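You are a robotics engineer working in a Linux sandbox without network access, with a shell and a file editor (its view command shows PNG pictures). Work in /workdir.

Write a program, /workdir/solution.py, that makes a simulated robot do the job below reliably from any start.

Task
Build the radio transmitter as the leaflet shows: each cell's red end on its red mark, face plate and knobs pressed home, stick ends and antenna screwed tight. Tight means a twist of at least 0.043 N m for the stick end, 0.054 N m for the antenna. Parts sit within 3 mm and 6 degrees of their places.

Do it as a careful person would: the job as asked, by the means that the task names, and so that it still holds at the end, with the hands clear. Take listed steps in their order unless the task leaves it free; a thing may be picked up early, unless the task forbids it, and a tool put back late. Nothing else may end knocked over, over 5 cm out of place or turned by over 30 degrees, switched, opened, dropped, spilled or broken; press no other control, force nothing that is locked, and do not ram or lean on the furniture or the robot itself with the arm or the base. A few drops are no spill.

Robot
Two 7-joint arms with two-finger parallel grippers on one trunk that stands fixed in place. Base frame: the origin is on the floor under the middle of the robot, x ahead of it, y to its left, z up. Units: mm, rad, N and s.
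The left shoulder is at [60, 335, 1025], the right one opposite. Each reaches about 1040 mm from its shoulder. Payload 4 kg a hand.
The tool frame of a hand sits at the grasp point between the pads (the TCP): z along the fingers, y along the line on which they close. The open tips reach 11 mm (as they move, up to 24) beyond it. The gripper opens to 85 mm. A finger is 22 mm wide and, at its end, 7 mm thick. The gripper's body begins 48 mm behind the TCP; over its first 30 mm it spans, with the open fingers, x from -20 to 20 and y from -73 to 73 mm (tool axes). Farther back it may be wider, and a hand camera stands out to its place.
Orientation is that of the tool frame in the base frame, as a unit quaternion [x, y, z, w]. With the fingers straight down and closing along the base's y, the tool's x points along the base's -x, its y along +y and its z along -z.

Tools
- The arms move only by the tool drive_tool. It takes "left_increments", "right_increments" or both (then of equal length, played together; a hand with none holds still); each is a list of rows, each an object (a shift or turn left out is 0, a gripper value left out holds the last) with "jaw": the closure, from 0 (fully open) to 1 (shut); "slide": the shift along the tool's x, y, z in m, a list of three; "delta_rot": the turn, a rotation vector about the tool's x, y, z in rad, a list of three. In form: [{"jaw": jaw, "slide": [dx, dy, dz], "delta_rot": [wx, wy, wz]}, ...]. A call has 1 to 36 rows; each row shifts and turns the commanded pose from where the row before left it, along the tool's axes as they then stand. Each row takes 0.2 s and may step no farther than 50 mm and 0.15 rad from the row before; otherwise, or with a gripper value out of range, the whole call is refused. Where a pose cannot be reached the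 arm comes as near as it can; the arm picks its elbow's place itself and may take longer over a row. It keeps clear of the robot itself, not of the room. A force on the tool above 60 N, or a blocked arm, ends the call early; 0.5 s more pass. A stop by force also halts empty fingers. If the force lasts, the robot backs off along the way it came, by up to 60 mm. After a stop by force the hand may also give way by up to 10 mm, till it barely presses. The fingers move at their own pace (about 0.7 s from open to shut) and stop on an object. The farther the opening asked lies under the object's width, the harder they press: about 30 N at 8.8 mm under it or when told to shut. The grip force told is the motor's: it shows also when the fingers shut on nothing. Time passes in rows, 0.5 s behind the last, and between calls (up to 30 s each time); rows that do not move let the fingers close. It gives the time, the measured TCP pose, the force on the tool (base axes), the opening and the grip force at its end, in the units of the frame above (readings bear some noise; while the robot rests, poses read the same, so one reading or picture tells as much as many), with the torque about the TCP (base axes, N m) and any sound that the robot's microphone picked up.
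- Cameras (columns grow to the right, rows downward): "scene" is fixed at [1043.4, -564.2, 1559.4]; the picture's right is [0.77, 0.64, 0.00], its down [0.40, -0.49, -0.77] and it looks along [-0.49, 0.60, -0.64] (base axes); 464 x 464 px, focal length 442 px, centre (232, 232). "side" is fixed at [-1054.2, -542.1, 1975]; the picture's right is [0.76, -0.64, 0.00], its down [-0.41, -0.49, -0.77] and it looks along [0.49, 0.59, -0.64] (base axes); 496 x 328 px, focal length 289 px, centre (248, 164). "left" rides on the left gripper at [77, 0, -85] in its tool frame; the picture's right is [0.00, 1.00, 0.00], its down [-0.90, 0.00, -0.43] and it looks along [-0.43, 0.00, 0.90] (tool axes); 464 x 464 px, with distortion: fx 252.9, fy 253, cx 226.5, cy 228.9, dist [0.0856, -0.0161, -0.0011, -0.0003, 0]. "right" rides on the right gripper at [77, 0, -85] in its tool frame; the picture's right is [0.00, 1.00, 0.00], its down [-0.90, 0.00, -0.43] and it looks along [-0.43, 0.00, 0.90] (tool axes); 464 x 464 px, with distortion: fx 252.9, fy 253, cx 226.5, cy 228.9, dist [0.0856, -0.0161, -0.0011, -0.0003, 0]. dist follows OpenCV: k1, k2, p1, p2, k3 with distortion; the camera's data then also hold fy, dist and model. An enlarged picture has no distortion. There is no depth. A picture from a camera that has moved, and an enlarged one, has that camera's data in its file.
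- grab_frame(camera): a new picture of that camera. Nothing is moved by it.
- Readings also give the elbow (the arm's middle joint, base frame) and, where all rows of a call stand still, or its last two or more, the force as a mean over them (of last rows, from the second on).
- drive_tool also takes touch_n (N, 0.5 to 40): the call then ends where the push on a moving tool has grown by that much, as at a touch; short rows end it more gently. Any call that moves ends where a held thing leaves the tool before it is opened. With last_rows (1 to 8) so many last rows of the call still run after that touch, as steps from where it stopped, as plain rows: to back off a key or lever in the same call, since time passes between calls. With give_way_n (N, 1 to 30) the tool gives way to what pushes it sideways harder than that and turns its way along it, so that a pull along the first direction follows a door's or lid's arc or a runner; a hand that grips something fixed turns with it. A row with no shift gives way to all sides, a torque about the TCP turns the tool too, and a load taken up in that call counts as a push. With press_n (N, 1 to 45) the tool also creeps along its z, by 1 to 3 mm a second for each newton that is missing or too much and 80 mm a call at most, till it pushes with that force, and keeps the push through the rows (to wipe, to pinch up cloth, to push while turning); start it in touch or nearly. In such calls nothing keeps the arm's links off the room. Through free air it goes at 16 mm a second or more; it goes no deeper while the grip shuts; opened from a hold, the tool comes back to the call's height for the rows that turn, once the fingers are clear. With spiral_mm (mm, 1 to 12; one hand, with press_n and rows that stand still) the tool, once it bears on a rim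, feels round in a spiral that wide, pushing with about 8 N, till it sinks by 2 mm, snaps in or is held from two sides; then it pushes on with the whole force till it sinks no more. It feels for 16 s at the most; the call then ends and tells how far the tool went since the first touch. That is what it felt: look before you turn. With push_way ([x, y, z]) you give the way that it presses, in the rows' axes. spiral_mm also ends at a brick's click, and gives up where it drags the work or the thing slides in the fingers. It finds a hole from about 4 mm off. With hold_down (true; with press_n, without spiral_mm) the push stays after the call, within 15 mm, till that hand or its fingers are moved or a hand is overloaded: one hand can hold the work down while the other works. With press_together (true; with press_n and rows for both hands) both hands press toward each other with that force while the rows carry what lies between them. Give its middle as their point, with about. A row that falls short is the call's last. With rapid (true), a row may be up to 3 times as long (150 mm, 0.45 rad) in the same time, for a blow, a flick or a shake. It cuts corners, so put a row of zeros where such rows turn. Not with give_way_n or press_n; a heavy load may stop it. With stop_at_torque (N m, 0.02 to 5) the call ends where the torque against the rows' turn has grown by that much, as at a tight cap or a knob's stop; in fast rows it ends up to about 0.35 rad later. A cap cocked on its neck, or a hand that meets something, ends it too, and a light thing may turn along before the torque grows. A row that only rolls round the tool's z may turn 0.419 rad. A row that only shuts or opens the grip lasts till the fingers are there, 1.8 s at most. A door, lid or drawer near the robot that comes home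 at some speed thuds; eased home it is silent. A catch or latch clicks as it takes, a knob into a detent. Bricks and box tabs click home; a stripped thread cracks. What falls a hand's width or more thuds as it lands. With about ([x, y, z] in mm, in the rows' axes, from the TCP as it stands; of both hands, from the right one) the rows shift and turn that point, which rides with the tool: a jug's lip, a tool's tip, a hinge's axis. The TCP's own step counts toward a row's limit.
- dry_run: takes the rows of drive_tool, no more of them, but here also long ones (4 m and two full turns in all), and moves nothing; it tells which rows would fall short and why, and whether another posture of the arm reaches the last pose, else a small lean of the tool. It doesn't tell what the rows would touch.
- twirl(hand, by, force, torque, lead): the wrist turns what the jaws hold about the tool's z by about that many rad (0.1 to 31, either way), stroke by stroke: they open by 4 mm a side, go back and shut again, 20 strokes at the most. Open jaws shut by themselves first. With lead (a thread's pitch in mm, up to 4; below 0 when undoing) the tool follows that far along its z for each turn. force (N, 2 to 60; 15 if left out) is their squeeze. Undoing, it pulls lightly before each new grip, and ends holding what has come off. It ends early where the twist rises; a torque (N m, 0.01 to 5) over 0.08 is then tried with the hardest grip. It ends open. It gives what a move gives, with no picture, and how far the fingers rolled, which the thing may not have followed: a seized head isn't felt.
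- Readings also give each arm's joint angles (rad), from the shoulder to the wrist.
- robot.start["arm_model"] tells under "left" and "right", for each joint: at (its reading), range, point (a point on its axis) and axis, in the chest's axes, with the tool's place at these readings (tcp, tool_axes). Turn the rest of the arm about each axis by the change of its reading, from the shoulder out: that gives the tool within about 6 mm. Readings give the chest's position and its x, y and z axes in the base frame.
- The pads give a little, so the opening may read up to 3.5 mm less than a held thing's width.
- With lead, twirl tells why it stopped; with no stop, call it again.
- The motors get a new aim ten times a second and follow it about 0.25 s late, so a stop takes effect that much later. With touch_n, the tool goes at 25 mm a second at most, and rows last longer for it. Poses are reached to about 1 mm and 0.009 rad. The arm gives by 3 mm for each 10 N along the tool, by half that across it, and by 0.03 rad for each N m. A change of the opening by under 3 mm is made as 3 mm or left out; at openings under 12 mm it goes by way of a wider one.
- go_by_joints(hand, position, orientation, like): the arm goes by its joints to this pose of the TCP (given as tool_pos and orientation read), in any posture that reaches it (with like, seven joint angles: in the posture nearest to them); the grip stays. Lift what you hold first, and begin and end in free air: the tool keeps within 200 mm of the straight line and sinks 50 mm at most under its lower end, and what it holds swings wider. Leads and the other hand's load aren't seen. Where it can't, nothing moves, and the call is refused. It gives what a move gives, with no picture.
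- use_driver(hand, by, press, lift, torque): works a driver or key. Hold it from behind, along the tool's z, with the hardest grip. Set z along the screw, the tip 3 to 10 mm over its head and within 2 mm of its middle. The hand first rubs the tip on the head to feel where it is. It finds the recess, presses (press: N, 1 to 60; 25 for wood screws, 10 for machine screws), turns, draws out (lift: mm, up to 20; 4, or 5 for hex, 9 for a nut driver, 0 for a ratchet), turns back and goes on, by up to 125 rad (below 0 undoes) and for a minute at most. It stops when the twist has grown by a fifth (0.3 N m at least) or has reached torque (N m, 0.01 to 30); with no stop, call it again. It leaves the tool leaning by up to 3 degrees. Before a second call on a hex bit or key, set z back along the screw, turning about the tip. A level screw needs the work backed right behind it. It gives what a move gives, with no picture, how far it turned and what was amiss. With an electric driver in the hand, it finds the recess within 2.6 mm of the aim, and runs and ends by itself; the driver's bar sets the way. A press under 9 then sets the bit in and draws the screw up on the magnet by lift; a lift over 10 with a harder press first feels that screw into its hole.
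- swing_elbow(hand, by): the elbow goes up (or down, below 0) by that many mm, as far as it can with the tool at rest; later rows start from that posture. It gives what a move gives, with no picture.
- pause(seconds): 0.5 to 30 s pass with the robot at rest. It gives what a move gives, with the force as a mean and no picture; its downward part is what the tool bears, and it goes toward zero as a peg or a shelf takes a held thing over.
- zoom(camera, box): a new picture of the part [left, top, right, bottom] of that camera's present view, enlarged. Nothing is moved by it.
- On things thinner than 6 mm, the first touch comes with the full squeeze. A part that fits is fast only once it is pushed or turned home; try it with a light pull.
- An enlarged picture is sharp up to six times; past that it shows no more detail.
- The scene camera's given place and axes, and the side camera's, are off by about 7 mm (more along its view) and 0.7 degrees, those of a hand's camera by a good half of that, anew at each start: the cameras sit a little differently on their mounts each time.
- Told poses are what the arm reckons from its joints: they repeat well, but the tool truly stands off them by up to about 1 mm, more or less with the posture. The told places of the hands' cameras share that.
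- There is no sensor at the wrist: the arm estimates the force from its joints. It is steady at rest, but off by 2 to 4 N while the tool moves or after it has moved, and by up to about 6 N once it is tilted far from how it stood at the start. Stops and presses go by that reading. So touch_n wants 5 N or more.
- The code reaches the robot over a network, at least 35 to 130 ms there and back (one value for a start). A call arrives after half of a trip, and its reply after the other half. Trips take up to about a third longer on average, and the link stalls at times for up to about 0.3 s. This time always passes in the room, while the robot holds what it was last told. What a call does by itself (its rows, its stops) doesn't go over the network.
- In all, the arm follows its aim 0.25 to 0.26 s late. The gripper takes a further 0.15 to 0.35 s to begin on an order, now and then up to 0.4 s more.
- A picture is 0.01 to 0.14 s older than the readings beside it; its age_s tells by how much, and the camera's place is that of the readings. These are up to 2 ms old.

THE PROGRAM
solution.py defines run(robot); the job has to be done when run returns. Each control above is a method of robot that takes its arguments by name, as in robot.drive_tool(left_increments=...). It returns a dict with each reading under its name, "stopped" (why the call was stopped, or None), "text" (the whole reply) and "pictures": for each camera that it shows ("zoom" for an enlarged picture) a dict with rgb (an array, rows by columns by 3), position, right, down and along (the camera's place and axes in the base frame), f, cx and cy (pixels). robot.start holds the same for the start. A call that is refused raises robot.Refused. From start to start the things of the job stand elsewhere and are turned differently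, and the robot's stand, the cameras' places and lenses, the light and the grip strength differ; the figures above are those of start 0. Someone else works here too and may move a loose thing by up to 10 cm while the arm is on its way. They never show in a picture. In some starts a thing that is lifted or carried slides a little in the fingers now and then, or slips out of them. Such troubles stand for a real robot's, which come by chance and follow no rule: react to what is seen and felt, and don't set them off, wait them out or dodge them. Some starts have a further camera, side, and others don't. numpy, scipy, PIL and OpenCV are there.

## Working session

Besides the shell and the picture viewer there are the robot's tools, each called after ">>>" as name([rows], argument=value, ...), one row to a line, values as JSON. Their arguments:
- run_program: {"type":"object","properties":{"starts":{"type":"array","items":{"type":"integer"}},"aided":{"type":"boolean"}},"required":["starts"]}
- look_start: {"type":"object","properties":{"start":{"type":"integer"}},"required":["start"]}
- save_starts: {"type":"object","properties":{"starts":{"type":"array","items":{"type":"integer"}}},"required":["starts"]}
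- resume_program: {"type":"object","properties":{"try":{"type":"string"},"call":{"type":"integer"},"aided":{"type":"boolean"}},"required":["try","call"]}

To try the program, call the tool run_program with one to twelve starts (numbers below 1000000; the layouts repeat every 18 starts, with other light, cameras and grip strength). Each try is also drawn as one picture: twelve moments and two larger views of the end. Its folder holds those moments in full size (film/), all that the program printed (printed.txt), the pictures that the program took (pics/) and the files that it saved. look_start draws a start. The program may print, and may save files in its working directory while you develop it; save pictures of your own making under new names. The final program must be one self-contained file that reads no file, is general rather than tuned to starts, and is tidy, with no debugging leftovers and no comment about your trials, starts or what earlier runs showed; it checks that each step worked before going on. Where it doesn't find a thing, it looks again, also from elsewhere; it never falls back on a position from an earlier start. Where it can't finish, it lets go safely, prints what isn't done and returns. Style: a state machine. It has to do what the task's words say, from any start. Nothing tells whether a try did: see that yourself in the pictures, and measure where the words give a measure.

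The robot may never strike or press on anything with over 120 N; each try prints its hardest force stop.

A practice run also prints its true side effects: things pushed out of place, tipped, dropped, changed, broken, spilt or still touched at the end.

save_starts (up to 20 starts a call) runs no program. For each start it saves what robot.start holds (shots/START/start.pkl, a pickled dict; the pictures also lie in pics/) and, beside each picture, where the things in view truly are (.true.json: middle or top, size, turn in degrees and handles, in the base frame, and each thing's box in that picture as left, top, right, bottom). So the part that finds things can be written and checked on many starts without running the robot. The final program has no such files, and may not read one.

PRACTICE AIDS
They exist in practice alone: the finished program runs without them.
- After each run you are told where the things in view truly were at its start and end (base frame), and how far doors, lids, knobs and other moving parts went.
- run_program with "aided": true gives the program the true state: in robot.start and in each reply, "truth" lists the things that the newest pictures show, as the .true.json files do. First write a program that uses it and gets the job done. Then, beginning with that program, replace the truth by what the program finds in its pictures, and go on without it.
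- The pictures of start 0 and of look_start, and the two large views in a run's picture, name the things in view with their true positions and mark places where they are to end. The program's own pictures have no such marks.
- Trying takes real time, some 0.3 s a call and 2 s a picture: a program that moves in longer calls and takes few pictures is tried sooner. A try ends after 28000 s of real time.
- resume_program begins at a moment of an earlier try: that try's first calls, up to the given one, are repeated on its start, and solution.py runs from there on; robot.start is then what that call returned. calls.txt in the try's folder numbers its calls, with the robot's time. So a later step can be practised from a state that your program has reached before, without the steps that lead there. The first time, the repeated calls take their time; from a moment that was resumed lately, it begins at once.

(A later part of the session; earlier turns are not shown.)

```bash
cd /workdir; cat src/f_plan.py
```

```text
# ---------------------------------------------------------------- planning

LEANS = np.arange(-13, 15) * 90 / 7
GOOD_ENOUGH, DETOUR = 5.0, 3.0
WIDE_GAP, NARROW_GAP, RELEASE_GAP = 5.0, 2.5, 2.0


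@dataclass
class Move:
    """One hand takes a thing at one tool pose and lets it go at another."""
    thing: Thing
    arm: Arm
    take: np.ndarray
    put: np.ndarray
    width: float
    gap: float          # between each open finger and the thing
    cost: float         # infinite if it can't be made
    to_seat: bool
    rise: float = 0.0   # how far over its place the thing has to be let go


@cache
def grasps(kind):
    """Tool poses in the kind's frame, the widths there, and how poor each grasp is."""
    found = []
    for axis, width in zip((X, Y, Z), kind.widths):
        if not width:
            continue
        endwise = axis is Z
        ahead = X if endwise else -Z
        signs = (1, -1) if endwise or kind.turns == 1 else (1,)
        leans = [0] if endwise and kind.turns == ROUND else LEANS
        holds = [kind.middle[2]] if endwise else kind.holds
        for sign, lean, (i, hold), (j, depth) in product(signs, leans, enumerate(holds), enumerate(kind.depths)):
            tool = shift(*kind.solids[-1].mean(0)[:2], hold) @ spin(axis, lean) \
                @ frame(np.c_[np.cross(sign * axis, ahead), sign * axis, ahead], 0) @ shift(0, 0, depth - tip_length(width))
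            skin = moved(inv(tool), kind.skin)
            if ((skin[:, 2] < -42) & (abs(skin[:, 0]) < 24)).any():
                continue
            found.append((tool, width, 0.3 * i + 0.6 * j ** 2))
            slant = float(tool[2, 0] * tool[2, 2])
            corner_ways = () if kind.turns != ROUND else (1, -1) if endwise else (np.sign(slant),) * (abs(slant) > 0.35)
            found += [(tool @ shift(way * (3.5 + 0.65 * depth), 0, 0), width, 0.3 + 0.3 * i + 0.5 * j ** 2) for way in corner_ways]
    return tuple(map(np.array, zip(*found)))


def variants(kind, pose):
    """The poses that look the same as this one; of a round thing, the first has its y axis level."""
    if kind.turns == ROUND:
        pose = pose @ spin(Z, np.degrees(np.arctan2(pose[2, 1], pose[2, 0])))
    return np.array([pose @ spin(Z, 360 * i / kind.turns) for i in range(kind.turns)])


class Planner:
    """Finds the ways to move one thing among the others."""

    def __init__(self, arms, bench, thing, ignored=None):
        self.arms, self.bench, self.thing, self.kind = arms, bench, thing, thing.kind
        self.heights = bench.heights([other for other in bench.things if other not in (thing, ignored)])
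        self.tight, self.roomy, self.coarse = (widened(self.heights, margin) for margin in (1, 4, 7))

    def fingers(self, heights, tools, width, gap):
        return self.bench.clearance(heights, tools, np.vstack([finger_points(width), finger_points(width + 2 * gap)]))

    def hover(self, pose, tools, width):
        """The tool poses raised till the finger tips are well clear of the thing at this pose."""
        tips = moved(tools, oblong(11, width / 2 + 7, tip_length(width)))[..., 2].min(-1)
        risk = -self.bench.clearance(UNKNOWN, tools, hand_points(width + 10))
        lifted = tools.copy()
        lifted[..., 2, 3] += np.maximum(moved(pose, self.kind.points)[:, 2].max() + 14 - tips,
                                        np.maximum(risk, self.kind.entry + 18))
        return lifted

    def margins(self, tools, width, gap, drop):
        """How far each tool pose has to be raised for the fingers to stay free, and the room under the hand."""
        rise = np.maximum((2 if drop else 0.7) - self.fingers(self.tight, tools, width, gap), 0)
        return rise, self.bench.clearance(self.coarse, tools, hand_points(width + 2 * gap))

    def costs(self, pose, tools, width, gap, drop):
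        """For each arm and tool pose, the cost of holding the thing so at this pose."""
        costs = np.array([arm.strain(tools) for arm in self.arms])
        use = np.isfinite(costs).any(0)
        tools = tools[use]
        lifted = self.hover(pose, tools, width)
        costs[:, use] = np.maximum(costs[:, use], [arm.strain(lifted) for arm in self.arms])
        rise, hand = self.margins(tools, width, gap, drop)
        room = self.fingers(self.roomy, tools, width, gap) + rise
        risk = self.bench.clearance(UNKNOWN, tools, hand_points(width + 2 * gap))
        sight = unit(tip_length(width) * Z - self.arms[0].mount[:3, 3]) @ tools[:, 2, :3].T
        costs[:, use] += np.where((rise > drop) | (hand < 4), np.inf, 0) + 0.2 * rise \
            + np.clip((2.5 - room) / 3, 0, 0.8) + np.clip((20 - hand) / 20, 0, 1) + np.maximum(10 - risk, 0) / 6 \
            + 1.2 * (1 + sight) + (angle_between(tools[:, :3, 2], -Z) / 50) ** 2 + 5 * abs(tools[:, 2, 1])
        return costs

    def options(self, pose, gap, drop=0.0):
        """The costs by arm, grasp and variant of holding the thing at this pose, and the tool poses."""
        poses, widths, _ = grasps(self.kind)
        tools = variants(self.kind, pose) @ poses[:, None]
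        costs = np.full((len(self.arms), *tools.shape[:2]), np.inf)
        likely = (tools[..., 2, 2] < -0.56) & (abs(tools[..., 2, 1]) < 0.42)
        for width in np.unique(widths):
            use = likely & (widths == width)[:, None]
            if use.any():
                costs[:, use] = self.costs(pose, tools[use], width, gap, drop)
        return costs, tools

    def stations(self):
        """Poses at free spots of the board where the thing may be set down."""
        kind, stations = self.kind, []
        room = cv2.distanceTransform(np.uint8(self.heights == 0), cv2.DIST_L2, 3)
        worth = np.where(room > min(kind.size / 2, 25) + 10, np.minimum(room, 40) - 0.03 * abs(CELL_Y) - 0.08 * CELL_X, -np.inf)
        rests = [*kind.rests[:2], *[FLIPPED] * (kind.turns == ROUND and kind.mark is not None)]
        turns = [spin(Z, yaw) @ rest for rest in rests
                 for yaw in (np.arange(0, 360 / kind.turns, 15) if abs(rest[2, 2]) > 0.5 else range(0, 360, 30))]
        for _ in range(0 if kind is PLATE else 6):
            cell = np.unravel_index(worth.argmax(), GRID)
            if np.isfinite(worth[cell]):
                spot = np.array([CELL_X[cell], CELL_Y[cell], 0])
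                worth[np.hypot(CELL_X - spot[0], CELL_Y - spot[1]) < 75] = -np.inf
                for turn in turns:
                    foot = np.r_[at(turn, kind.middle)[:2], moved(turn, kind.points)[:, 2].min()]
                    if self.bench.clearance(self.roomy, self.bench.board @ shift(spot - foot) @ turn, kind.points) > -1:
                        stations.append(self.bench.board @ shift(spot - foot) @ turn)
        return stations

    def takes(self, gap, failures):
        """The options where the thing lies; tool poses like those that have failed cost more."""
        costs, tools = self.options(self.thing.pose, gap)
        for failure in failures:
            likeness = np.einsum('...ij,ij', tools[..., :3, :3], failure[:3, :3]) - 3
            costs += 2.5 * np.exp(6 * likeness - norm(tools[..., :3, 3] - failure[:3, 3], axis=-1) / 25)
        return costs + grasps(self.kind)[2][:, None], tools

    def cheapest(self, start, targets, onward, gap):
        totals = start[0].min(2) + np.array([costs.min(2) for costs, _ in targets]) + np.reshape(onward, (-1, 1, 1))
        target, arm, grasp = np.unravel_index(totals.argmin(), totals.shape)
        take, put = (tools[grasp, costs[arm, grasp].argmin()] for costs, tools in (start, targets[target]))
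        return Move(self.thing, self.arms[arm], take, put, grasps(self.kind)[1][grasp], gap, totals.min(), onward[target] == 0)

    def to_seat(self, seat, gap, failures):
        """The first move on the cheapest way to the seat, with up to two stops between."""
        start, targets = self.takes(gap, failures), [self.options(seat, RELEASE_GAP, self.kind.drop)]
        move = self.cheapest(start, targets, [0], gap)
        if move.cost < GOOD_ENOUGH or not np.isfinite(start[0]).any():
            return move
        targets += [self.options(station, WIDE_GAP) for station in self.stations()]
        costs = np.array([costs.min(2) for costs, _ in targets])
        links = np.array([(cost + costs + grasps(self.kind)[2]).min((1, 2)) for cost in costs]) + DETOUR
        onward = np.r_[0, links[1:, 0]]
        return self.cheapest(start, targets, np.r_[0, (links[1:] + onward).min(1)], gap)

    def away_from(self, point, gap, failures):
        """A move that takes the thing well away from the point, without changing the way that it rests."""
        stations = self.stations() + [self.thing.pose]
        onward = [np.inf if norm(pose[:2, 3] - point[:2]) < 140 else DETOUR + abs(pose[2, 2] - self.thing.pose[2, 2])
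                  for pose in stations]
        return self.cheapest(self.takes(gap, failures), [self.options(pose, WIDE_GAP) for pose in stations], onward, gap)

    def upright_grips(self, seat, gap):
        """The options at the seat that grip the thing near its top, with little lean."""
        costs, tools = self.options(seat, gap)
        poses, widths, poor = grasps(self.kind)
        good = (poses[:, 2, 2] < -0.75) & (widths == self.kind.widths[1])
        return np.where(good[:, None], costs + poor[:, None], np.inf), tools

    def stroke(self, seat):
        """The arm, the tool pose and the angle of the best clockwise stroke about the seat's axis."""
        costs, tools = self.upright_grips(seat, 4)
        best = (np.inf, None, None, None)
        for steps in range(2, 8):
            totals = np.max([np.roll(costs, i, 2) for i in range(steps + 1)], 0) + 16 / steps
            arm, grasp, variant = np.unravel_index(totals.argmin(), totals.shape)
            if totals.min() < best[0]:
                best = (totals.min(), self.arms[arm], tools[grasp, variant], steps * 360 / ROUND)
        if best[1] is None:
            raise Setback(f'no hand can turn the {self.kind.name}')
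        return best[1:]

    def push(self, seat):
        """The arm and the tool pose at which the shut finger tips bear on the top of the seated thing."""
        costs, tools = self.upright_grips(seat, RELEASE_GAP)
        costs = costs + 8 * (1 + tools[..., 2, 2])
        if not np.isfinite(costs.min()):
            raise Setback(f'no hand can press the {self.kind.name}')
        arm, grasp, variant = np.unravel_index(costs.argmin(), costs.shape)
        tool, knob = tools[grasp, variant], self.kind.solids[-1]
        corner = at(tool, [-8.5 * np.clip(tool[2, 0] / 0.15, -1, 1), 0, tip_length(0)])
        return self.arms[arm], shift(at(seat, [*knob.mean(0)[:2], knob[:, 2].max()]) - corner) @ tool


def next_move(arms, bench, thing, seat, failures):
    """The move that brings the thing nearer to its seat, or else one that takes a neighbour out of its way."""
    planner = Planner(arms, bench, thing)
    for gap in (WIDE_GAP, NARROW_GAP):
        move = planner.to_seat(seat, gap, failures)
        if np.isfinite(move.cost):
            return move
    neighbours = [other for other in bench.things if not other.fitted and other is not thing
                  and norm(other.middle - thing.middle) < 135]
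    for other in sorted(neighbours, key=lambda other: norm(other.middle - thing.middle)):
        if np.isfinite(Planner(arms, bench, thing, other).to_seat(seat, NARROW_GAP, failures).cost):
            for gap in (WIDE_GAP, NARROW_GAP):
                move = Planner(arms, bench, other).away_from(thing.middle, gap, failures)
                if np.isfinite(move.cost):
                    return move
    raise Setback(f'there is no way to take hold of the {thing.kind.name}')
```

```bash
cd /workdir; cat src/c_product.py; cat src/d_arm.py
```

```text
# ---------------------------------------------------------------- the product

UPRIGHT, LYING, FLIPPED = np.eye(4), spin(Y, 90), spin(Y, 180)
ROUND = 24


@dataclass(eq=False)
class Kind:
    name: str
    colour: str                 # that of its first solid
    solids: list                # convex point sets
    outlines: list
    widths: tuple               # along x, y, z; 0 where it is not to be gripped
    holds: tuple                # heights of the points that the pads may close on, the best first
    turns: int                  # how many turns about z give the same thing
    entry: float                # how far it sinks into its seat before it is fastened
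    rests: tuple = (UPRIGHT, LYING)
    twins: tuple = ()           # turns that leave its silhouette about the same
    mark: Outline = None        # what tells the twins apart
    depths: tuple = (7, 4, 1.5)  # how far the finger tips may pass the point, the best first
    fastening: str = 'set'
    drop: float = 0.0           # how far over its seat it may be let go
    thread: tuple = (0, 0)      # turns to go, pitch
    flutes: tuple = None        # count, radius, lowest and highest z

    def __post_init__(self):
        self.points = np.vstack(self.solids)
        self.middle = (self.points.min(0) + self.points.max(0)) / 2
        self.size = np.ptp(self.points, axis=0).max()
        self.spare = self.thread[0] * self.thread[1]  # the thread's length
        self.skin = np.vstack([block(*zip(solid.min(0), solid.max(0)), 12) for solid in self.solids])


@dataclass(eq=False)
class Thing:
    kind: Kind
    pose: np.ndarray
    fitted: bool = False

    @property
    def middle(self):
        return at(self.pose, self.kind.middle)

    @property
    def solids(self):
        return [moved(self.pose, solid) for solid in self.kind.solids]


def bevelled(box, bevel):
    return np.vstack([box - bevel * np.sign(box - box.mean(0)) * (1 - axis) for axis in (X, Y, Z)])


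def module(name, colour, half, height, face, long_axis):
    body = corners((-half[0], half[0]), (-half[1], half[1]), (0, height))
    mark = Outline(oblong(*face, height), 'pale' if colour == 'yellow' else 'either', Z)
    return Kind(name, colour, [body], [Outline(bevelled(body, 1.1), colour), mark], (2 * half[0], 2 * half[1], height),
                (height - 4, height / 2, 4), 2, 10, rests=(UPRIGHT, spin(long_axis, 90), swing(long_axis, Z)),
                twins=tuple(spin(long_axis, turn) for turn in (90, 180, 270)), mark=mark, drop=4.5)


def knob(name, colour, look, core, radius, height):
    outlines = [Outline(lathe((radius, 0), (radius, height)), look, rough=0.35),
                Outline(ring(radius, height, 36), 'either', Z, rough=0.35), Outline(ring(radius, 0, 36), 'either', -Z, rough=0.35)]
    return Kind(name, colour, [lathe((core, 0), (core, height))], outlines, (0, 2 * core, height), (11, 5), ROUND, 10,
                twins=(FLIPPED,), mark=Outline(ring(3.2, 0), 'either', -Z), fastening='press', drop=3)


def make_gimbal():
    dome = lathe(*[(16.3 * np.cos(angle), 27.5 + 10.7 * np.sin(angle)) for angle in np.linspace(-0.23, 1.4, 10)])
    body, stud = corners((-20.9, 20.9), (-20.9, 20.9), (0, 25)), lathe((3.9, 38), (2.3, 52))
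    outlines = [Outline(bevelled(body, 1.7), 'either', keep=lambda p: p[:, 2] < 23, rough=0.3),
                Outline(oblong(20.85, 20.85, 24.2), 'either', Z), Outline(dome, 'dark'), Outline(ring(3.85, 42.3), 'pale'),
                Outline(lathe((2.3, 43), (2.3, 51)), 'pale', keep=lambda p: p[:, 2] > 46)]
    return Kind('stick gimbal', 'black', [dome, body, stud], outlines, (0, 42, 0), (20, 12), 4, 10, drop=4.5)


def make_cell():
    green, red = lathe((8.9, 0), (8.9, 53)), lathe((8.9, 53), (8.9, 63.6))
    outlines = [Outline(green, 'green', keep=lambda p: p[:, 2] < 52, rough=0.55),
                Outline(red, 'red', keep=lambda p: p[:, 2] > 54, rough=0.55)]
    return Kind('cell', 'green', [green, red], outlines, (0, 18, 0), (32.5,), ROUND, 11,
                rests=(LYING,), twins=(FLIPPED,), depths=(3, 2, 1), drop=7)


def make_plate():
    sheet, handle = corners((-90, 90), (-85, 85), (0, 4.5)), corners((-8.3, 15.7), (-7, 7), (4.5, 21.5))
    outlines = [Outline(oblong(90, 85, 4.5), 'either', Z), Outline(oblong(15, 29, 4.5, (-65, 5)), 'dark', Z),
                Outline(oblong(10.6, 24.15, 4.9, (-65, 5)), 'pale', Z)]
    outlines += [Outline(ring(24.1, 4.9, 48, (30.05, y)), 'dark', Z) for y in (-47, 47)]
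    return Kind('face plate', None, [sheet, handle], outlines, (0, 14, 0), (16,), 1, 15, rests=(UPRIGHT,),
                fastening='press')


def make_stick_end():
    core, cap = lathe((6.3, 0), (6.3, 21)), lathe((7.3, 20.9), (7.3, 23.9), (6.5, 24.8))
    outlines = [Outline(lathe((6.9, 0), (6.9, 20.9)), 'red'), Outline(cap, 'red')]
    return Kind('stick end', 'red', [core, cap], outlines, (0, 14.5, 25), (20, 12, 5),
                ROUND, 6, rests=(UPRIGHT, spin(Y, 87)), twins=(FLIPPED,), mark=Outline(ring(2.9, 0), 'either', -Z),
                fastening='screw', thread=(6, 0.8), flutes=(20, 6.7, 3, 17))


def make_antenna():
    rod, base = lathe((6.65, 12.5), (6.65, 42), (4.9, 85), (3, 88)), lathe((7, 0), (7, 12))
    outlines = [Outline(base, 'dim', keep=lambda p: p[:, 2] < 11), Outline(rod, 'dark')]
    return Kind('antenna', 'black', [rod, base], outlines, (0, 14, 0), (30, 44), ROUND, 8,
                twins=(FLIPPED,), fastening='screw', thread=(3, 1.0), flutes=(18, 6.8, 2, 10))


RADIO = module('radio module', 'yellow', (20, 11), 21, (14, 8), X)
DISPLAY = module('display module', 'blue', (12.9, 26.9), 26, (10.55, 24.1), Y)
MENU_KNOB = knob('menu knob', 'orange', 'orange', 13.3, 14.2, 15.7)
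TRIM_KNOB = knob('trim knob', 'teal', 'cool', 8, 8.7, 16.7)
GIMBAL, CELL, PLATE, STICK_END, ANTENNA = make_gimbal(), make_cell(), make_plate(), make_stick_end(), make_antenna()

# The frame of the case has its origin in the middle of its underside.
POCKETS = [((29.4, 0), 20.6, 11.6), ((30.2, 47), 21.6, 21.6), ((30.2, -47), 21.6, 21.6), ((-65.1, 5), 13.6, 27.6)]
BAYS = [(-21, 40), (-21, -40)]
POSTS = [(-64, -62.1), (73, 62.1), (73, -62.1)]
AERIAL = (74, 0)
FRAMES = [Outline(oblong(x + rim, y + rim, 14, centre), look, Z)
          for centre, x, y in POCKETS for rim, look in ((3.1, 'pale'), (0, 'dark'))]
CASE = [Outline(corners((-90.1, 90.1), (-85.1, 85.1), (0, 32)), 'dark', keep=lambda p: p[:, 2] > 31.7)] \
    + FRAMES + [Outline(ring(7, 30.6, 24, centre), 'pale', Z) for centre in POSTS]


def fence(half_x, half_y, thickness, top, centre=(0, 0)):
    """The tops of four walls round an oblong."""
    x, y, half = half_x + thickness / 2, half_y + thickness / 2, thickness / 2
    return [oblong(half, y + half, top, np.add(centre, (side * x, 0))) for side in (-1, 1)] \
        + [oblong(x + half, half, top, np.add(centre, (0, side * y))) for side in (-1, 1)]


CASE_TOPS = [oblong(90, 85, 4), *fence(86, 81, 4, 32), ring(5, 36, 12, AERIAL), ring(3, 47, 12, AERIAL)] \
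    + [top for centre, x, y in POCKETS for top in fence(x, y, 3, 14, centre)] \
    + [top for centre in BAYS for top in (oblong(10, 34, 10, centre), *fence(9.6, 33.5, 3, 20.5, centre))] \
    + [ring(radius, z, 12, centre) for centre in POSTS for radius, z in ((7, 31), (3, 47))]
BOARD, TABLE = oblong(145, 300, 0, (-20, 0)), -12
BOARD_TOPS = [BOARD, *fence(92, 87, 8, 12)] \
    + [oblong(20, 2, 4, (-115, y + side)) for y in (-199, -261) for side in (-11.7, 11.7)] \
    + [oblong(85, 4, 10.5, (25, 205 + side)) for side in (-30, 30)]


def leaflet(red_ends):
    """The seats in the leaflet's order, as kinds and poses in the case."""
    radio, *gimbals, display = (shift(*centre, 4) for centre, _, _ in POCKETS)
    cells = [shift(*bay, 19) @ spin(Z, 90 * end) @ LYING @ shift(0, 0, -32.5) for bay, end in zip(BAYS, red_ends)]
    return [(RADIO, radio), *((GIMBAL, pose) for pose in gimbals), *((CELL, pose) for pose in cells),
            (DISPLAY, display), (PLATE, shift(0, 0, 32)), *((STICK_END, pose @ shift(0, 0, 42)) for pose in gimbals),
            *((kind, shift(*post, 37)) for kind, post in zip((MENU_KNOB, TRIM_KNOB, TRIM_KNOB), POSTS)),
            (ANTENNA, shift(*AERIAL, 36))]


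def finger_patches(width):
    """The light side of each finger's pad holder: its long edges, its front and its rear."""
    front, sideways = tip_length(width) - 4.2, LYING[:3, :3].T
    patches = []
    for side in (-1, 1):
        y = side * (width / 2 + 4.07)
        patches += [Outline(oblong(15, 2.54, 11, (16 - front, y)) @ sideways, 'pale', X,
                            lambda p: abs(p[:, 2] - front + 16) < 14.9),
                    Outline(oblong(0.2, 2.5, 11, (0.2 - front, y - 0.9 * side)) @ sideways, 'either', X,
                            lambda p: p[:, 2] > front - 0.01),
                    Outline(oblong(0.2, 2, 11, (33.7 - front, y)) @ sideways, 'either', X,
                            lambda p: p[:, 2] < front - 33.89)]
    return patches


# ---------------------------------------------------------------- the arms

SWIVEL = np.radians(25)
GIVE = 0.67  # how far a pressing tool is commanded beyond its place, for each newton


def tip_length(width):
    """How far the finger tips stand beyond the TCP at this opening."""
    return np.sqrt(57.5 ** 2 - (width / 2 - 5.7) ** 2) - 32.7


def finger_points(width):
    tip, half = tip_length(width), width / 2
    one = np.vstack([block((-11, 11), (half, half + 7), (tip - 4, tip), 4.5),
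                     block((-11, 11), (half, half + 7), (tip - 24, tip - 11), 7.5),
                     block((-8, 8), (half + 8, half + 12.5), (tip - 31, tip - 9), 5.5)])
    return np.vstack([one, one * [1, -1, 1]])


def hand_points(width):
    tip, half = tip_length(width), width / 2
    knuckle = block((-16, 16), (half + 10, half + 30), (tip - 55, tip - 36), 16)
    return np.vstack([knuckle, knuckle * [1, -1, 1], block((-18, 18), (-70, 70), (-70, -50), 20),
                      block((-54, -36), (-14, 14), (-120, -76), 20), block((66, 98), (-13, 13), (-105, -77), 17),
                      block((40, 86), (-44, 44), (-150, -122), 25), ring(38, -90, 12), ring(45, -180, 12)])


class Chain:
    """Closed-form inverse kinematics of an arm with a ball shoulder and a ball wrist."""

    def __init__(self, model, chest):
        points, axes = np.array(model['point'], float), np.array(model['axis'], float)
        tool = np.array(model['tool_axes'], float).T
        self.shoulder = np.r_[points[0, :2], points[1, 2]] + chest
        self.upper, self.fore = norm(points[3] - points[1]), norm(points[5] - points[3])
        self.hand = norm(model['tcp'] - points[5])
        for i in range(6, -1, -1):
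            back = spin(axes[i], -np.degrees(model['at'][i]))[:3, :3]
            axes[i + 1:], tool = axes[i + 1:] @ back.T, back @ tool
        self.signs = np.round([axes[i, 1 if i % 2 else 2] for i in range(7)])
        self.tool = np.round(tool)

    @staticmethod
    def euler(m):
        return (np.arctan2(m[..., 1, 2], m[..., 0, 2]), np.arccos(np.clip(m[..., 2, 2], -1, 1)),
                np.arctan2(m[..., 2, 1], -m[..., 2, 0]))

    def posture(self, poses):
        """The joint angles at these poses, and the distance from the shoulder to the wrist."""
        way = poses[..., :3, 3] - self.hand * poses[..., :3, 2] - self.shoulder
        span, way = norm(way, axis=-1, keepdims=True), unit(way)
        up = unit(Z - way * way[..., 2:])
        bend = up * np.cos(SWIVEL) + np.sign(self.shoulder[1]) * np.cross(up, way) * np.sin(SWIVEL)
        reach = np.clip(span, 150, self.upper + self.fore - 0.1)
        along = (self.upper ** 2 - self.fore ** 2 + reach ** 2) / (2 * reach)
        elbow = along * way + np.sqrt(self.upper ** 2 - along ** 2) * bend
        upper, fore, hinge = unit(elbow), unit(reach * way - elbow), np.cross(bend, way)
        q1, q2, q3 = self.euler(np.stack([np.cross(hinge, upper), hinge, upper], -1))
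        q5, q6, q7 = self.euler(np.stack([np.cross(hinge, fore), hinge, fore], -2) @ poses[..., :3, :3] @ self.tool.T)
        flip = abs(q5) > 2.1
        q5, q6, q7 = wrapped(q5 + np.pi * flip), np.where(flip, -q6, q6), wrapped(q7 + np.pi * flip)
        q4 = np.radians(angle_between(upper, fore))
        return np.stack([q1, q2, q3, q4, q5, q6, q7], -1) * self.signs, span[..., 0]

    def strain(self, poses):
        """How awkward these poses are; infinite where they should not be used."""
        joints, span = self.posture(poses)
        q5, q6, q7 = np.moveaxis(abs(joints[..., 4:]), -1, 0)
        spare = self.upper + self.fore - span
        excess = np.stack([(60 - spare) / 45, (400 - span) / 80, (q5 - 1.3) / 0.7, (0.6 - q6) / 0.4,
                           (q6 - 1.6) / 0.3, (q7 - 2.3) / 0.55])
        return np.where(excess.max(0) > 1, np.inf, (np.maximum(excess, 0) ** 2).sum(0))

    def track(self, joints, poses):
        """The wrist's three joints, followed without a break from these angles through the poses."""
        wrists = [joints[4:]]
        for wrist in self.posture(np.array(poses))[0][:, 4:]:
            steps = wrapped(np.array([wrist, wrist * [1, -1, 1] + [np.pi, 0, np.pi]]) - wrists[-1])
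            wrists.append(wrists[-1] + steps[abs(steps).sum(1).argmin()])
        return np.array(wrists)


class Arm:
    def __init__(self, robot, side):
        self.robot, self.side = robot, side
        self.chain = Chain(robot.start['arm_model'][side], robot.start['chest position'])
        self.heard = ''
        self.offset = np.zeros(3)  # added to the told positions, so that both arms agree
        self.read(robot.start)
        self.aim = self.pose
        self.told_mount = inv(self.pose) @ camera_pose(robot.start['pictures'][side])
        self.mount, self.balance = self.told_mount, np.full(3, 1 / 130, np.float32)
        self.outward = np.sign(self.chain.shoulder[1])
        self.rest = shift(self.chain.shoulder + [390, 50 * self.outward, -25]) @ spin(Z, 150 * self.outward) @ FLIPPED

    def read(self, reply):
        rotation = Rotation.from_quat(reply[self.side + '_orientation']).as_matrix()
        self.pose = frame(rotation, reply[self.side + '_tool_pos'] + self.offset)
        self.joints = np.array(reply[self.side + '_joint angles'])
        self.width, self.squeeze = reply[self.side + '_width'], reply[self.side + '_grasp_force']
        self.heard += ' '.join(text for text in reply['text'].split('\n') if text.startswith('heard'))

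    def correct(self, offset):
        self.offset = self.offset + offset
        self.pose, self.aim = shift(offset) @ self.pose, shift(offset) @ self.aim

    def follow(self, steps, **options):
        """Plays poses and openings (numbers) in turn; tells whether a touch or a search ended it."""
        for first in range(0, len(steps), 36):
            rows = []
            for step in steps[first:first + 36]:
                if np.ndim(step):
                    change, self.aim = inv(self.aim) @ step, step
                    rows.append({'slide': (change[:3, 3] / 1000).tolist(), 'delta_rot': turn_of(change).tolist()})
                else:
                    rows.append({'jaw': float(np.clip(1 - step / 85, 0, 1))})
            try:
                reply = self.robot.drive_tool(**{self.side + '_increments': rows}, **options)
            except self.robot.Refused as refusal:
                self.aim = self.pose
                raise Setback(f'a move was refused: {refusal}')
            self.read(reply)
            short = 'out of reach' in reply['text']
            felt = 'touch_n' in options or 'press_n' in options
            self.aim = blend(self.aim, self.pose, 1 if short or reply['stopped'] or 'press_n' in options else 0.4)
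            if short or (reply['stopped'] and not felt):
                raise Setback(f"the {self.side} arm {reply['stopped'] or 'fell short'}")
            if reply['stopped']:
                return True
        return False

    def go(self, goal, stride=40.0, **options):
        return self.follow(line(self.aim, goal, stride), **options)

    def settle(self, goal):
        """Goes to the goal, and again while the tool stands beside it."""
        for _ in range(3):
            self.go(goal, 8)
            if norm((self.pose - goal)[:2, 3]) < 0.5:
                return

    def grip(self, width):
        self.follow([width])

    def release(self, width):
        """Opens to this width, and farther if the fingers still bear on something between them."""
        self.grip(width)
        if self.squeeze > 5 and self.width > width - 1:
            self.grip(self.width + 5)

    def press(self, force, steps=None, **options):
        """Pushes straight down with this force, at rest or through the given poses, and lets up again."""
        way = (-Z @ self.aim[:3, :3]).tolist()
        self.follow(steps or [self.aim] * 5, press_n=force, push_way=way, **options)
        try:
            self.jump(self.pose, self.joints)
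        except Setback:
            self.aim = shift(0, 0, -GIVE * force) @ self.pose

    def press_home(self):
        """Pushes firmly, and harder if no snap has been heard."""
        self.press(27)
        if 'snap' not in self.heard:
            self.press(35)

    def holds(self, width):
        return abs(self.width + 1 - width) < 3.5

    def jump(self, goal, joints=None):
        """Goes by the joints, into this posture or else the one that the plans count on."""
        joints = self.chain.posture(goal)[0] if joints is None else joints
        try:
            reply = self.robot.go_by_joints(
                hand=self.side, position=(goal[:3, 3] - self.offset).tolist(), like=joints.tolist(),
                orientation=Rotation.from_matrix(goal[:3, :3]).as_quat().tolist())
        except self.robot.Refused as refusal:
            raise Setback(f'a move was refused: {refusal}')
        self.read(reply)
        self.aim = self.pose if reply['stopped'] else goal
        if reply['stopped']:
            raise Setback(f"the {self.side} arm {reply['stopped']}")

    def strain(self, poses):
        """How awkward these poses are, with the other arm at rest; infinite where they should not be used."""
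        across = -self.outward * poses[..., 1, 3]
        return self.chain.strain(poses) + np.where(across > 190, np.inf, np.maximum(across, 0) / 200)

    def drawn_in(self, pose):
        """The pose, brought toward the shoulder if the arm would be stretched too far."""
        excess = self.chain.posture(pose)[1] - (self.chain.upper + self.chain.fore - 12)
        return shift(1.1 * max(excess, 0) * unit((self.chain.shoulder - pose[:3, 3]) * [1, 1, 0])) @ pose

    def glide(self, start, goal):
        """A straight path that leaves the wrist in its planned posture, or None."""
        lean = swing(start[:3, 2], goal[:3, 2])
        roll = np.degrees(turn_of(inv(lean @ start) @ goal)[2])
        for turn in (roll, roll - 360 * np.sign(roll)):
            tilt = turn_of(lean)
            count = int(max(norm(goal[:3, 3] - start[:3, 3]) / 40, (norm(tilt) + abs(np.radians(turn))) / 0.13)) + 1
            path = [frame((spin(tilt, np.degrees(t)) @ start @ spin(Z, turn * t))[:3, :3],
                          (1 - t) * start[:3, 3] + t * goal[:3, 3]) for t in np.arange(1, count + 1) / count]
            wrists = self.chain.track(self.joints, path)
            if (abs(wrists).max(0) < [2.6, 1.98, 2.97]).all() and abs(np.diff(wrists, axis=0)).max() < 0.8 \
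                    and abs(wrists[-1] - self.chain.posture(goal)[0][4:]).max() < 0.1:
                return path
        return None

    def fly(self, goal):
        path = self.glide(self.aim, goal)
        self.follow(path) if path else self.jump(goal)

    def picture(self, point=None, size=None):
        """An undistorted picture of the whole view, or of a square of this size round the point."""
        box = [0, 0, PIXELS, PIXELS]
        if point is not None:
            lens = self.robot.start['pictures'][self.side]
            local = at(inv(self.pose @ self.mount), point)
            ray, (k1, k2) = local[:2] / local[2], lens.get('dist', (0, 0))[:2]
            ray = ray * np.polyval([k2, k1, 1], min(ray @ ray, 2))
            half = np.clip(lens['f'] * size / local[2] / 2, PIXELS / 12 + 1, PIXELS / 2)
            middle = np.clip(lens['f'] * ray + [lens['cx'], lens['cy']], half, PIXELS - half)
            box = np.r_[middle - half, middle + half].astype(int).tolist()
        return View(self, self.robot.zoom(camera=self.side, box=box)['pictures']['zoom'])

    def viewpoints(self, point, direction, distance):
        """The tool poses, one for each roll, at which the camera sees the point along this direction."""
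        camera = shift(point - distance * unit(direction)) @ swing(Z, unit(direction))
        return np.array([camera @ spin(Z, roll) @ spin(X, -8) @ inv(self.mount) for roll in range(0, 360, 15)])
```

```bash
cd /workdir; cat src/h_job.py
```

```text
# ---------------------------------------------------------------- the job

PATIENCE = 14  # moves and setbacks that one step may take
# spots of the board to look from, and whether to look into the case and off the board too
SURVEY_SPOTS = [((-135 if i % 2 else -70, y), False) for i, y in enumerate((220, 110, 0, -110, -220, -220, -110, 0, 110, 220))] \
    + [((x, side * y), True) for x, side in ((-30, -1), (-200, 1)) for y in (-290, -145, 0, 145, 290)]
SMALL_KINDS = (GIMBAL, ANTENNA, CELL, DISPLAY, RADIO, MENU_KNOB, STICK_END, TRIM_KNOB)


class State(Enum):
    CALIBRATE = auto()
    CHOOSE = auto()
    SURVEY = auto()
    INSPECT = auto()
    PLAN = auto()
    PICK = auto()
    CARRY = auto()
    SET_DOWN = auto()
    INSERT = auto()
    PRESS = auto()
    SCREW = auto()
    TEST = auto()
    CHECK = auto()
    REVIEW = auto()
    RECOVER = auto()
    FINISH = auto()
    DONE = auto()


@dataclass(eq=False)
class Step:
    """A step of the leaflet: a kind of part, its seat in the case, and how far the work on it has come."""
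    kind: Kind
    seat: np.ndarray
    thing: Thing = None
    turns: float = 0.0  # that are left to screw
    fastened: bool = False
    tries: int = 0

    @property
    def done(self):
        return self.thing is not None and self.thing.fitted


def deviation(thing, seat):
    """How far the thing stands beside and over its seat, and by how many degrees it is turned from it."""
    kind = thing.kind
    way = thing.middle - at(seat, kind.middle)
    if kind.turns == ROUND:
        angle = angle_between(thing.pose[:3, 2], seat[:3, 2])
    else:
        angle = min(np.degrees(norm(turn_of(inv(pose) @ thing.pose))) for pose in variants(kind, seat))
    return norm(way[:2]), way[2], angle


def frame_size(kind):
    """The side of a picture that shows this kind with some room round it."""
    return 1.3 * kind.size + 45


class Job:
    def __init__(self, robot):
        self.robot, self.crew = robot, Crew(robot)
        self.steps, self.step, self.move, self.target = [], Step(None, None), None, None
        self.tried, self.lost = [], []  # grasps that have led nowhere so far; things that were not where they seemed
        self.reviewed = False

    @property
    def bench(self):
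        return self.crew.bench

    @property
    def seat(self):
        return self.bench.case @ self.step.seat

    def planner(self, thing):
        return Planner(self.crew.arms, self.bench, thing)

    def run(self):
        state = State.CALIBRATE
        while state is not State.DONE:
            try:
                state = getattr(self, state.name.lower())()
            except (Setback, ValueError, self.robot.Refused) as setback:
                print(f'{state.name.lower()}: {setback}')
                self.step.tries += 1
                state = State.RECOVER if self.step.tries <= PATIENCE else State.FINISH

    # ------------------------------------------------------------ finding out

    def calibrate(self):
        views = self.crew.calibrate()
        self.steps = [Step(kind, seat) for kind, seat in leaflet(red_ends(views, self.bench.case))]
        return State.CHOOSE

    def choose(self):
        step = next((step for step in self.steps if not step.done), None)
        if step is None:
            return State.FINISH if self.reviewed else State.REVIEW
        if step is not self.step:
            self.step, self.tried = step, []
        if step.thing not in self.bench.things:
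            loose = [thing for thing in self.bench.things if thing.kind is step.kind and not thing.fitted]
            if not loose:
                return State.SURVEY
            step.thing = min(loose, key=lambda thing: norm(thing.middle - self.seat[:3, 3]))
        if step.kind is PLATE and not self.reviewed and deviation(step.thing, self.seat)[0] > 150:
            return State.REVIEW
        return State.INSPECT

    def missing(self, kind):
        return sum(step.kind is kind for step in self.steps) > sum(thing.kind is kind for thing in self.bench.things)

    def lose(self, thing):
        """The thing is not where it was, so nothing is known any more of those that lie loose."""
        self.lost.append(thing)
        self.bench.things = [other for other in self.bench.things if other.fitted]
        raise Setback(f'the {thing.kind.name} is not where it was')

    def survey(self):
        for spot, thorough in SURVEY_SPOTS:
            if any(self.missing(step.kind) for step in self.steps):
                view = self.crew.overview(spot)
                if self.missing(PLATE):
                    self.find_plate(view)
                for kind in SMALL_KINDS:
                    for point in self.bench.leads(view, kind, thorough):
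                        if self.missing(kind):
                            self.follow_lead(view.arm, kind, point)
        if not any(thing.kind is self.step.kind and not thing.fitted for thing in self.bench.things):
            self.step.tries += 3
            raise Setback(f'the {self.step.kind.name} is not to be seen')
        return State.CHOOSE

    def find_plate(self, view):
        score, pose = max((search(view, PLATE.outlines[1:], self.bench.case[2, 3] + height) for height in range(-12, 49, 12)),
                          key=lambda found: found[0])
        if score > FOUND:
            self.bench.things.append(Thing(PLATE, fit([view], PLATE.outlines, pose, (3, 3, 3, 2, 2, 3))[0]))

    def follow_lead(self, arm, kind, point):
        """Takes note of a thing of this kind near the point, if a closer look shows one that could be there."""
        bench = self.bench
        view, floor = arm.picture(point, frame_size(kind)), bench.floor()
        score, thing = bench.recognise([view], kind, point, floor)[0]
        shown = view.shows(moved(inv(view.camera) @ thing.pose, kind.skin)).mean()
        doubt = 0.15 * sum(other.kind is kind and norm(other.middle - thing.middle) < 20 for other in self.lost)
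        if score * shown > SURE + min(doubt, 0.3) and bench.clearance(floor, thing.pose, (kind.points + kind.middle) / 2) > -6 \
                and all(norm(thing.middle - other.middle) > 10 for other in bench.things):
            bench.things.append(thing)

    def inspect(self):
        self.examine(self.step.thing)
        return State.PLAN

    def examine(self, thing):
        """Finds just how the thing lies, from two sides, and from more while it may be the other way round."""
        crew = self.crew
        kind, point, floor = thing.kind, thing.middle, self.bench.floor(thing)
        size = frame_size(kind)
        first = crew.look(point, slanted(14), size)
        if first is None:
            self.lose(thing)
        others = np.vstack([slanted(14), slanted(28)])
        others = others[angle_between(others, point - first.camera[:3, 3]) > 25]
        views = [view for view in (first, crew.look(point, others, size, arms=[first.arm])) if view]
        ways = self.bench.weigh(views, thing, floor)
        if ways[0][0] < CERTAIN:
            ways = max(ways, self.bench.recognise(views, kind, point, floor), key=lambda found: found[0][0])
        if ways[0][0] < SURE:
            self.lose(thing)
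        for facing in [way.pose[:3, :3] @ kind.mark.facing for _, way in ways if kind.mark]:
            if len(ways) > 1 and abs(facing[2]) < 0.7:
                directions = np.vstack([slanted(45, 16), slanted(58, 16)])
                view = crew.look(point, directions[unit(directions) @ facing < -0.6], size, 210, [first.arm])
                views += [view] * bool(view)
                ways = self.bench.weigh(views, ways[0][1], floor)
        thing.pose = ways[0][1].pose

    def plan(self):
        step = self.step
        kind, (beside, over, angle) = step.kind, deviation(step.thing, self.seat)
        in_line = beside < 3.5 and angle < 5
        if in_line and (over < 0.45 * kind.entry if kind.fastening == 'set' else step.fastened and over < 3):
            return self.accept()
        step.tries += 1
        if step.tries > PATIENCE:
            return State.FINISH
        if in_line and over < kind.spare + 0.5 * kind.entry and kind.fastening != 'set':
            return State[kind.fastening.upper()]
        self.move = next_move(self.crew.arms, self.bench, step.thing, self.seat, self.tried)
        if self.move.thing is not step.thing:
            self.examine(self.move.thing)
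            self.move = next_move(self.crew.arms, self.bench, step.thing, self.seat, self.tried)
        self.tried.append(self.move.take)
        return State.PICK

    def locate_case(self, view):
        """Follows the case, which may slide a little in its nest; the fitted plate stands for it."""
        crew, bench = self.crew, self.bench
        plate = next((thing for thing in bench.things if thing.kind is PLATE and thing.fitted), None)
        outlines, base = (PLATE.outlines, plate.pose) if plate else (CASE, bench.case)
        load = crew.load and Thing(crew.load.kind, view.tool @ crew.hold)
        heights = widened(bench.heights([thing for thing in bench.things if thing is not crew.load]), 2)
        pose, support = refit(view, outlines, base, IN_NEST, bench.sight(heights, load))
        if support > 0.45:
            bench.move_case(pose @ inv(base))

    def locate_load(self, view):
        """Finds how the thing sits in the fingers, in which it may have slid or turned."""
        crew = self.crew
        kind, middle = crew.load.kind, at(crew.hold, crew.load.kind.middle)
        murk = cv2.erode(view.map('black'), np.ones((7, 7), np.uint8)) * (kind.colour == 'black')
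        good = 0.55 if kind is ANTENNA else SURE  # it hardly stands out from the black fingers

        def shows(_, local):
            return view.shows(local, True) & (view.read(murk, view.pixels(local)) < 0.5)

        def attempt(x, z, turn):
            guess = view.tool @ shift(x, 0, z) @ about(middle, spin(Y, turn)) @ crew.hold
            return fit([view], kind.outlines, guess, IN_HAND, axes=view.tool, shows=shows)

        pose, support = attempt(0, 0, 0)
        if support < good:
            others = (attempt(*slip) for slip in product((-5, 0, 5), (0, 5), (-12, 0, 12)))
            pose, support = max((pose, support + 0.15), *others, key=lambda found: found[1])
        if support < good - 0.12:
            raise Setback(f'the {kind.name} does not sit in the fingers as it should')
        crew.hold = inv(view.tool) @ pose

    # ------------------------------------------------------------ handling

    def pick(self):
        move, crew = self.move, self.crew
        arm, thing, kind = move.arm, move.thing, move.thing.kind
        self.target = inv(self.bench.case) @ move.put @ inv(move.take) @ thing.pose
        if kind is PLATE:
            crew.stand_off(arm, move.put, 80)
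            self.locate_case(arm.picture(self.seat[:3, 3], 230))
        crew.stand_off(arm, move.take, 45)
        view = arm.picture(thing.middle, frame_size(kind))
        pose, support = refit(view, kind.outlines, thing.pose, NEARBY, self.bench.sight(self.bench.floor(thing)))
        if support < 0.5:
            self.lose(thing)
        move.take, thing.pose = pose @ inv(thing.pose) @ move.take, pose
        hover, opening = self.planner(thing).hover(pose, move.take, move.width), move.width + 2 * move.gap
        crew.travel(arm, hover, opening)
        if arm.go(move.take, 4, touch_n=7):
            arm.go(move.take, 2, touch_n=7)
        if arm.pose[2, 3] < move.take[2, 3] + 3.5:
            arm.grip(0)
        if not arm.holds(move.width) or arm.width > opening - 2:
            arm.follow([opening + 3] + line(arm.aim, hover))
            raise Setback(f'the fingers did not close on the {kind.name}')
        error = (inv(arm.pose) @ move.take)[:3, 3]
        crew.load, crew.hold = thing, shift(error * [1, 0, 1]) @ inv(move.take) @ pose
        self.step.fastened = False
        arm.go(hover, 12)
        return State.CARRY

    def put_pose(self):
        """The tool pose that brings the held thing to where it is meant to go."""
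        return self.bench.case @ self.target @ inv(self.crew.hold)

    def carry(self):
        """Takes the thing over its place, and corrects for what the camera shows there."""
        move, crew = self.move, self.crew
        arm, kind, planner = move.arm, move.thing.kind, self.planner(move.thing)

        def hover():
            return planner.hover(self.bench.case @ self.target, self.put_pose(), move.width)

        crew.travel(arm, hover())
        for _ in range(4):
            view = arm.picture(at(arm.pose @ crew.hold, kind.middle), max(frame_size(kind), 125))
            self.locate_load(view)
            if move.to_seat and kind is not PLATE:
                self.locate_case(view)
            move.rise, room = self.planner(move.thing).margins(self.put_pose(), move.width, 1, kind.drop)
            if move.rise > kind.drop + 2 or room < 0:
                raise Setback(f'the {kind.name} has slid too far in the fingers')
            change = inv(arm.pose) @ hover()
            arm.go(hover(), 15)
            if norm(change[:3, 3]) < 3.5 and norm(turn_of(change)) < 0.06:
                break
        return State.INSERT if move.to_seat else State.SET_DOWN

    def let_go(self, gap):
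        crew, move = self.crew, self.move
        arm, thing = move.arm, move.thing
        thing.pose, crew.load = arm.pose @ crew.hold, None
        arm.release(move.width + 2 * gap)
        arm.go(self.planner(thing).hover(thing.pose, arm.aim, move.width), 15)

    def lower(self, tool):
        """Sets the held thing down by feel, at about this tool pose."""
        self.move.arm.go(shift(0, 0, 10) @ tool, 4, touch_n=7) or self.move.arm.go(shift(0, 0, -1) @ tool, 1.5, touch_n=5)
        self.let_go(self.move.gap)

    def set_down(self):
        self.lower(self.put_pose())
        self.tried = []
        return State.INSPECT

    def insert(self):
        move, arm, kind = self.move, self.move.arm, self.step.kind
        level = shift(0, 0, kind.spare) @ self.put_pose()
        arm.heard, self.reviewed = '', False

        def entered():
            way = (arm.pose - level)[:3, 3]
            return 'snap' in arm.heard or (way[2] < max(0.5 * kind.entry, move.rise + 1.5) and norm(way[:2]) < 6)

        arm.settle(shift(0, 0, kind.entry + 4) @ level)
        arm.go(shift(0, 0, move.rise - 0.5) @ level, 1.5, touch_n=6)
        if not entered():
            arm.press(8)
        if not entered():
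            arm.press(12, spiral_mm=4)
        if not arm.holds(move.width):
            raise Setback(f'the {kind.name} has left the fingers')
        if not entered():
            arm.go(shift(0, 0, 15) @ arm.aim, 8)
            raise Setback(f'the {kind.name} does not go in')
        sunk = level[2, 3] + move.rise - arm.pose[2, 3]
        if move.rise and sunk > 1.2:
            arm.go(shift(0, 0, sunk) @ arm.aim)
        self.step.turns = kind.thread[0]
        if kind.fastening == 'press':
            arm.press_home()
        self.let_go(RELEASE_GAP)
        self.step.fastened = kind.fastening == 'set' or (kind.fastening == 'press' and 'snap' in arm.heard)
        return State.CHECK if self.step.fastened else State[kind.fastening.upper()]

    def press(self):
        """Presses the part home with the shut finger tips."""
        step = self.step
        arm, tool = self.planner(step.thing).push(self.seat)
        self.crew.travel(arm, shift(0, 0, 16) @ tool, 10)
        arm.grip(0)
        arm.heard = ''
        if arm.go(shift(0, 0, -6) @ tool, 2, touch_n=6):
            arm.press_home()
        step.fastened = 'snap' in arm.heard or abs(arm.pose[2, 3] - tool[2, 3]) < 2
        arm.go(shift(0, 0, 25) @ tool, 10)
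        if not step.fastened:
            raise Setback(f'the {step.kind.name} does not snap in')
        return State.CHECK

    def screw(self):
        """Turns the part down its thread and somewhat farther; once it is tight, the pads slip on it."""
        arm, tool, angle = self.planner(self.step.thing).stroke(self.seat)
        self.turn(arm, tool, angle, int(np.ceil((self.step.turns + 0.5) * 360 / angle)))
        return State.TEST

    def turn(self, arm, tool, angle, count):
        """Makes so many clockwise strokes from this tool pose; the first ones press the part onto its thread."""
        step, bench, kind = self.step, self.bench, self.step.kind
        pitch, width = kind.thread[1], kind.widths[1]
        hover = self.planner(step.thing).hover(shift(0, 0, kind.spare) @ self.seat, tool, width)
        tool = inv(self.seat) @ tool
        self.crew.travel(arm, hover, width + 8)
        self.locate_case(arm.picture(step.thing.middle, 150))
        for stroke in range(count):
            arc = [self.seat @ shift(0, 0, step.turns * pitch) @ spin(Z, -turn) @ tool
                   for turn in np.linspace(0, angle, int(angle / 8) + 2)]
            if stroke == 0 and arm.go(arc[0], 3, touch_n=7) and arm.pose[2, 3] > arc[0][2, 3] + 3:
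                raise Setback(f'the fingers do not get round the {kind.name}')
            if stroke < 3 and step.turns:
                arm.follow([arc[0], 0])
                arm.press(4, arc[1:])
            else:
                arm.follow([arc[0], 0] + arc[1:])
            gripped = arm.holds(width)
            arm.follow([width + 8] + arc[-2::-1])
            if not gripped:
                raise Setback(f'the {kind.name} is not between the fingers')
            step.turns = max(step.turns - angle / 360, 0)
        arm.go(hover, 15)

    def test(self):
        """The part is tight if its flutes stay where they are through a stroke that would put them out of step."""
        step, crew, kind = self.step, self.crew, self.step.kind
        step.thing.pose = self.seat
        arm, tool, angle = self.planner(step.thing).stroke(self.seat)
        pitch, point = 360 / kind.flutes[0], at(self.seat, [0, 0, 10])
        viewpoint = crew.viewpoint(point, np.vstack([slanted(45, 12), slanted(55, 12)]), 190, [arm])
        if viewpoint is None:
            raise Setback(f'the {kind.name} cannot be seen from the side')

        def pattern():
            crew.travel(*viewpoint, OPEN)
            return flute_pattern(arm.picture(point, 70), kind, self.seat)

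        before = pattern()
        self.turn(arm, tool, (angle // pitch - 1 / 3) * pitch, 1)
        step.fastened = pattern() @ before > 0.3
        if not step.fastened:
            step.turns = 1.0
            raise Setback(f'the {kind.name} is not tight yet')
        return State.CHECK

    # ------------------------------------------------------------ making sure

    def seated(self, view, step):
        """Whether the picture shows the step's part in its seat, the right way round."""
        kind, seat, shows = step.kind, self.bench.case @ step.seat, self.bench.sight(self.bench.floor(step.thing))
        pose, support = refit(view, kind.outlines, seat, IN_SEAT, shows)
        beside, over, angle = deviation(Thing(kind, pose), seat)
        twins = (fit([view], kind.outlines, pose @ about(kind.middle, twin), IN_SEAT, shows=shows) for twin in kind.twins)
        return support > 0.5 and np.hypot(beside, over) < 3 and angle < 5 and mark_evidence([view], Thing(kind, pose)) >= 0 \
            and all(other < support + 0.15 for _, other in twins)

    def accept(self):
        self.step.thing.pose, self.step.thing.fitted = self.seat, True
        return State.CHOOSE

    def check(self):
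        kind = self.step.kind
        self.step.thing.pose = self.seat
        view = self.crew.look(self.step.thing.middle, slanted(25), frame_size(kind), 210, [self.crew.busy])
        if view is None or not self.seated(view, self.step):
            raise Setback(f'the {kind.name} does not seem to be in its place')
        return self.accept()

    def review(self):
        """Looks over the inner parts before the plate hides them, and over the outer ones at the end."""
        self.reviewed = True
        plate = next(i for i, step in enumerate(self.steps) if step.kind is PLATE)
        view = self.crew.look(at(self.bench.case, [0, 0, 25]), slanted(12), 240, 300)
        if view:
            self.locate_case(view)
            steps = self.steps[plate:] if self.steps[plate].done else self.steps[:plate]
            for step in [step for step in steps if not self.seated(view, step)]:
                step.thing.fitted = False
        return State.CHOOSE

    def recover(self):
        """Puts back what the hand still holds, and takes the step up again."""
        crew, move = self.crew, self.move
        if crew.load:
            move.arm.grip(0)
            if not move.arm.holds(move.width):
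                crew.load = None
                self.lose(move.thing)
            crew.travel(move.arm, self.planner(move.thing).hover(move.thing.pose, move.take, move.width))
            self.lower(move.take)
        return State.CHOOSE if self.steps else State.CALIBRATE

    def finish(self):
        """Lets go of all, clears the hands away, and tells what is not done."""
        crew = self.crew
        for action in (self.recover, crew.put_down, crew.withdraw):
            try:
                action()
            except (Setback, ValueError, self.robot.Refused) as setback:
                print(f'finish: {setback}')
        undone = [step.kind.name for step in self.steps if not step.done] if self.steps else ['all parts']
        print('Not fitted: ' + ', '.join(undone) if undone else 'The transmitter is built.')
        return State.DONE


def run(robot):
    Job(robot).run()
```

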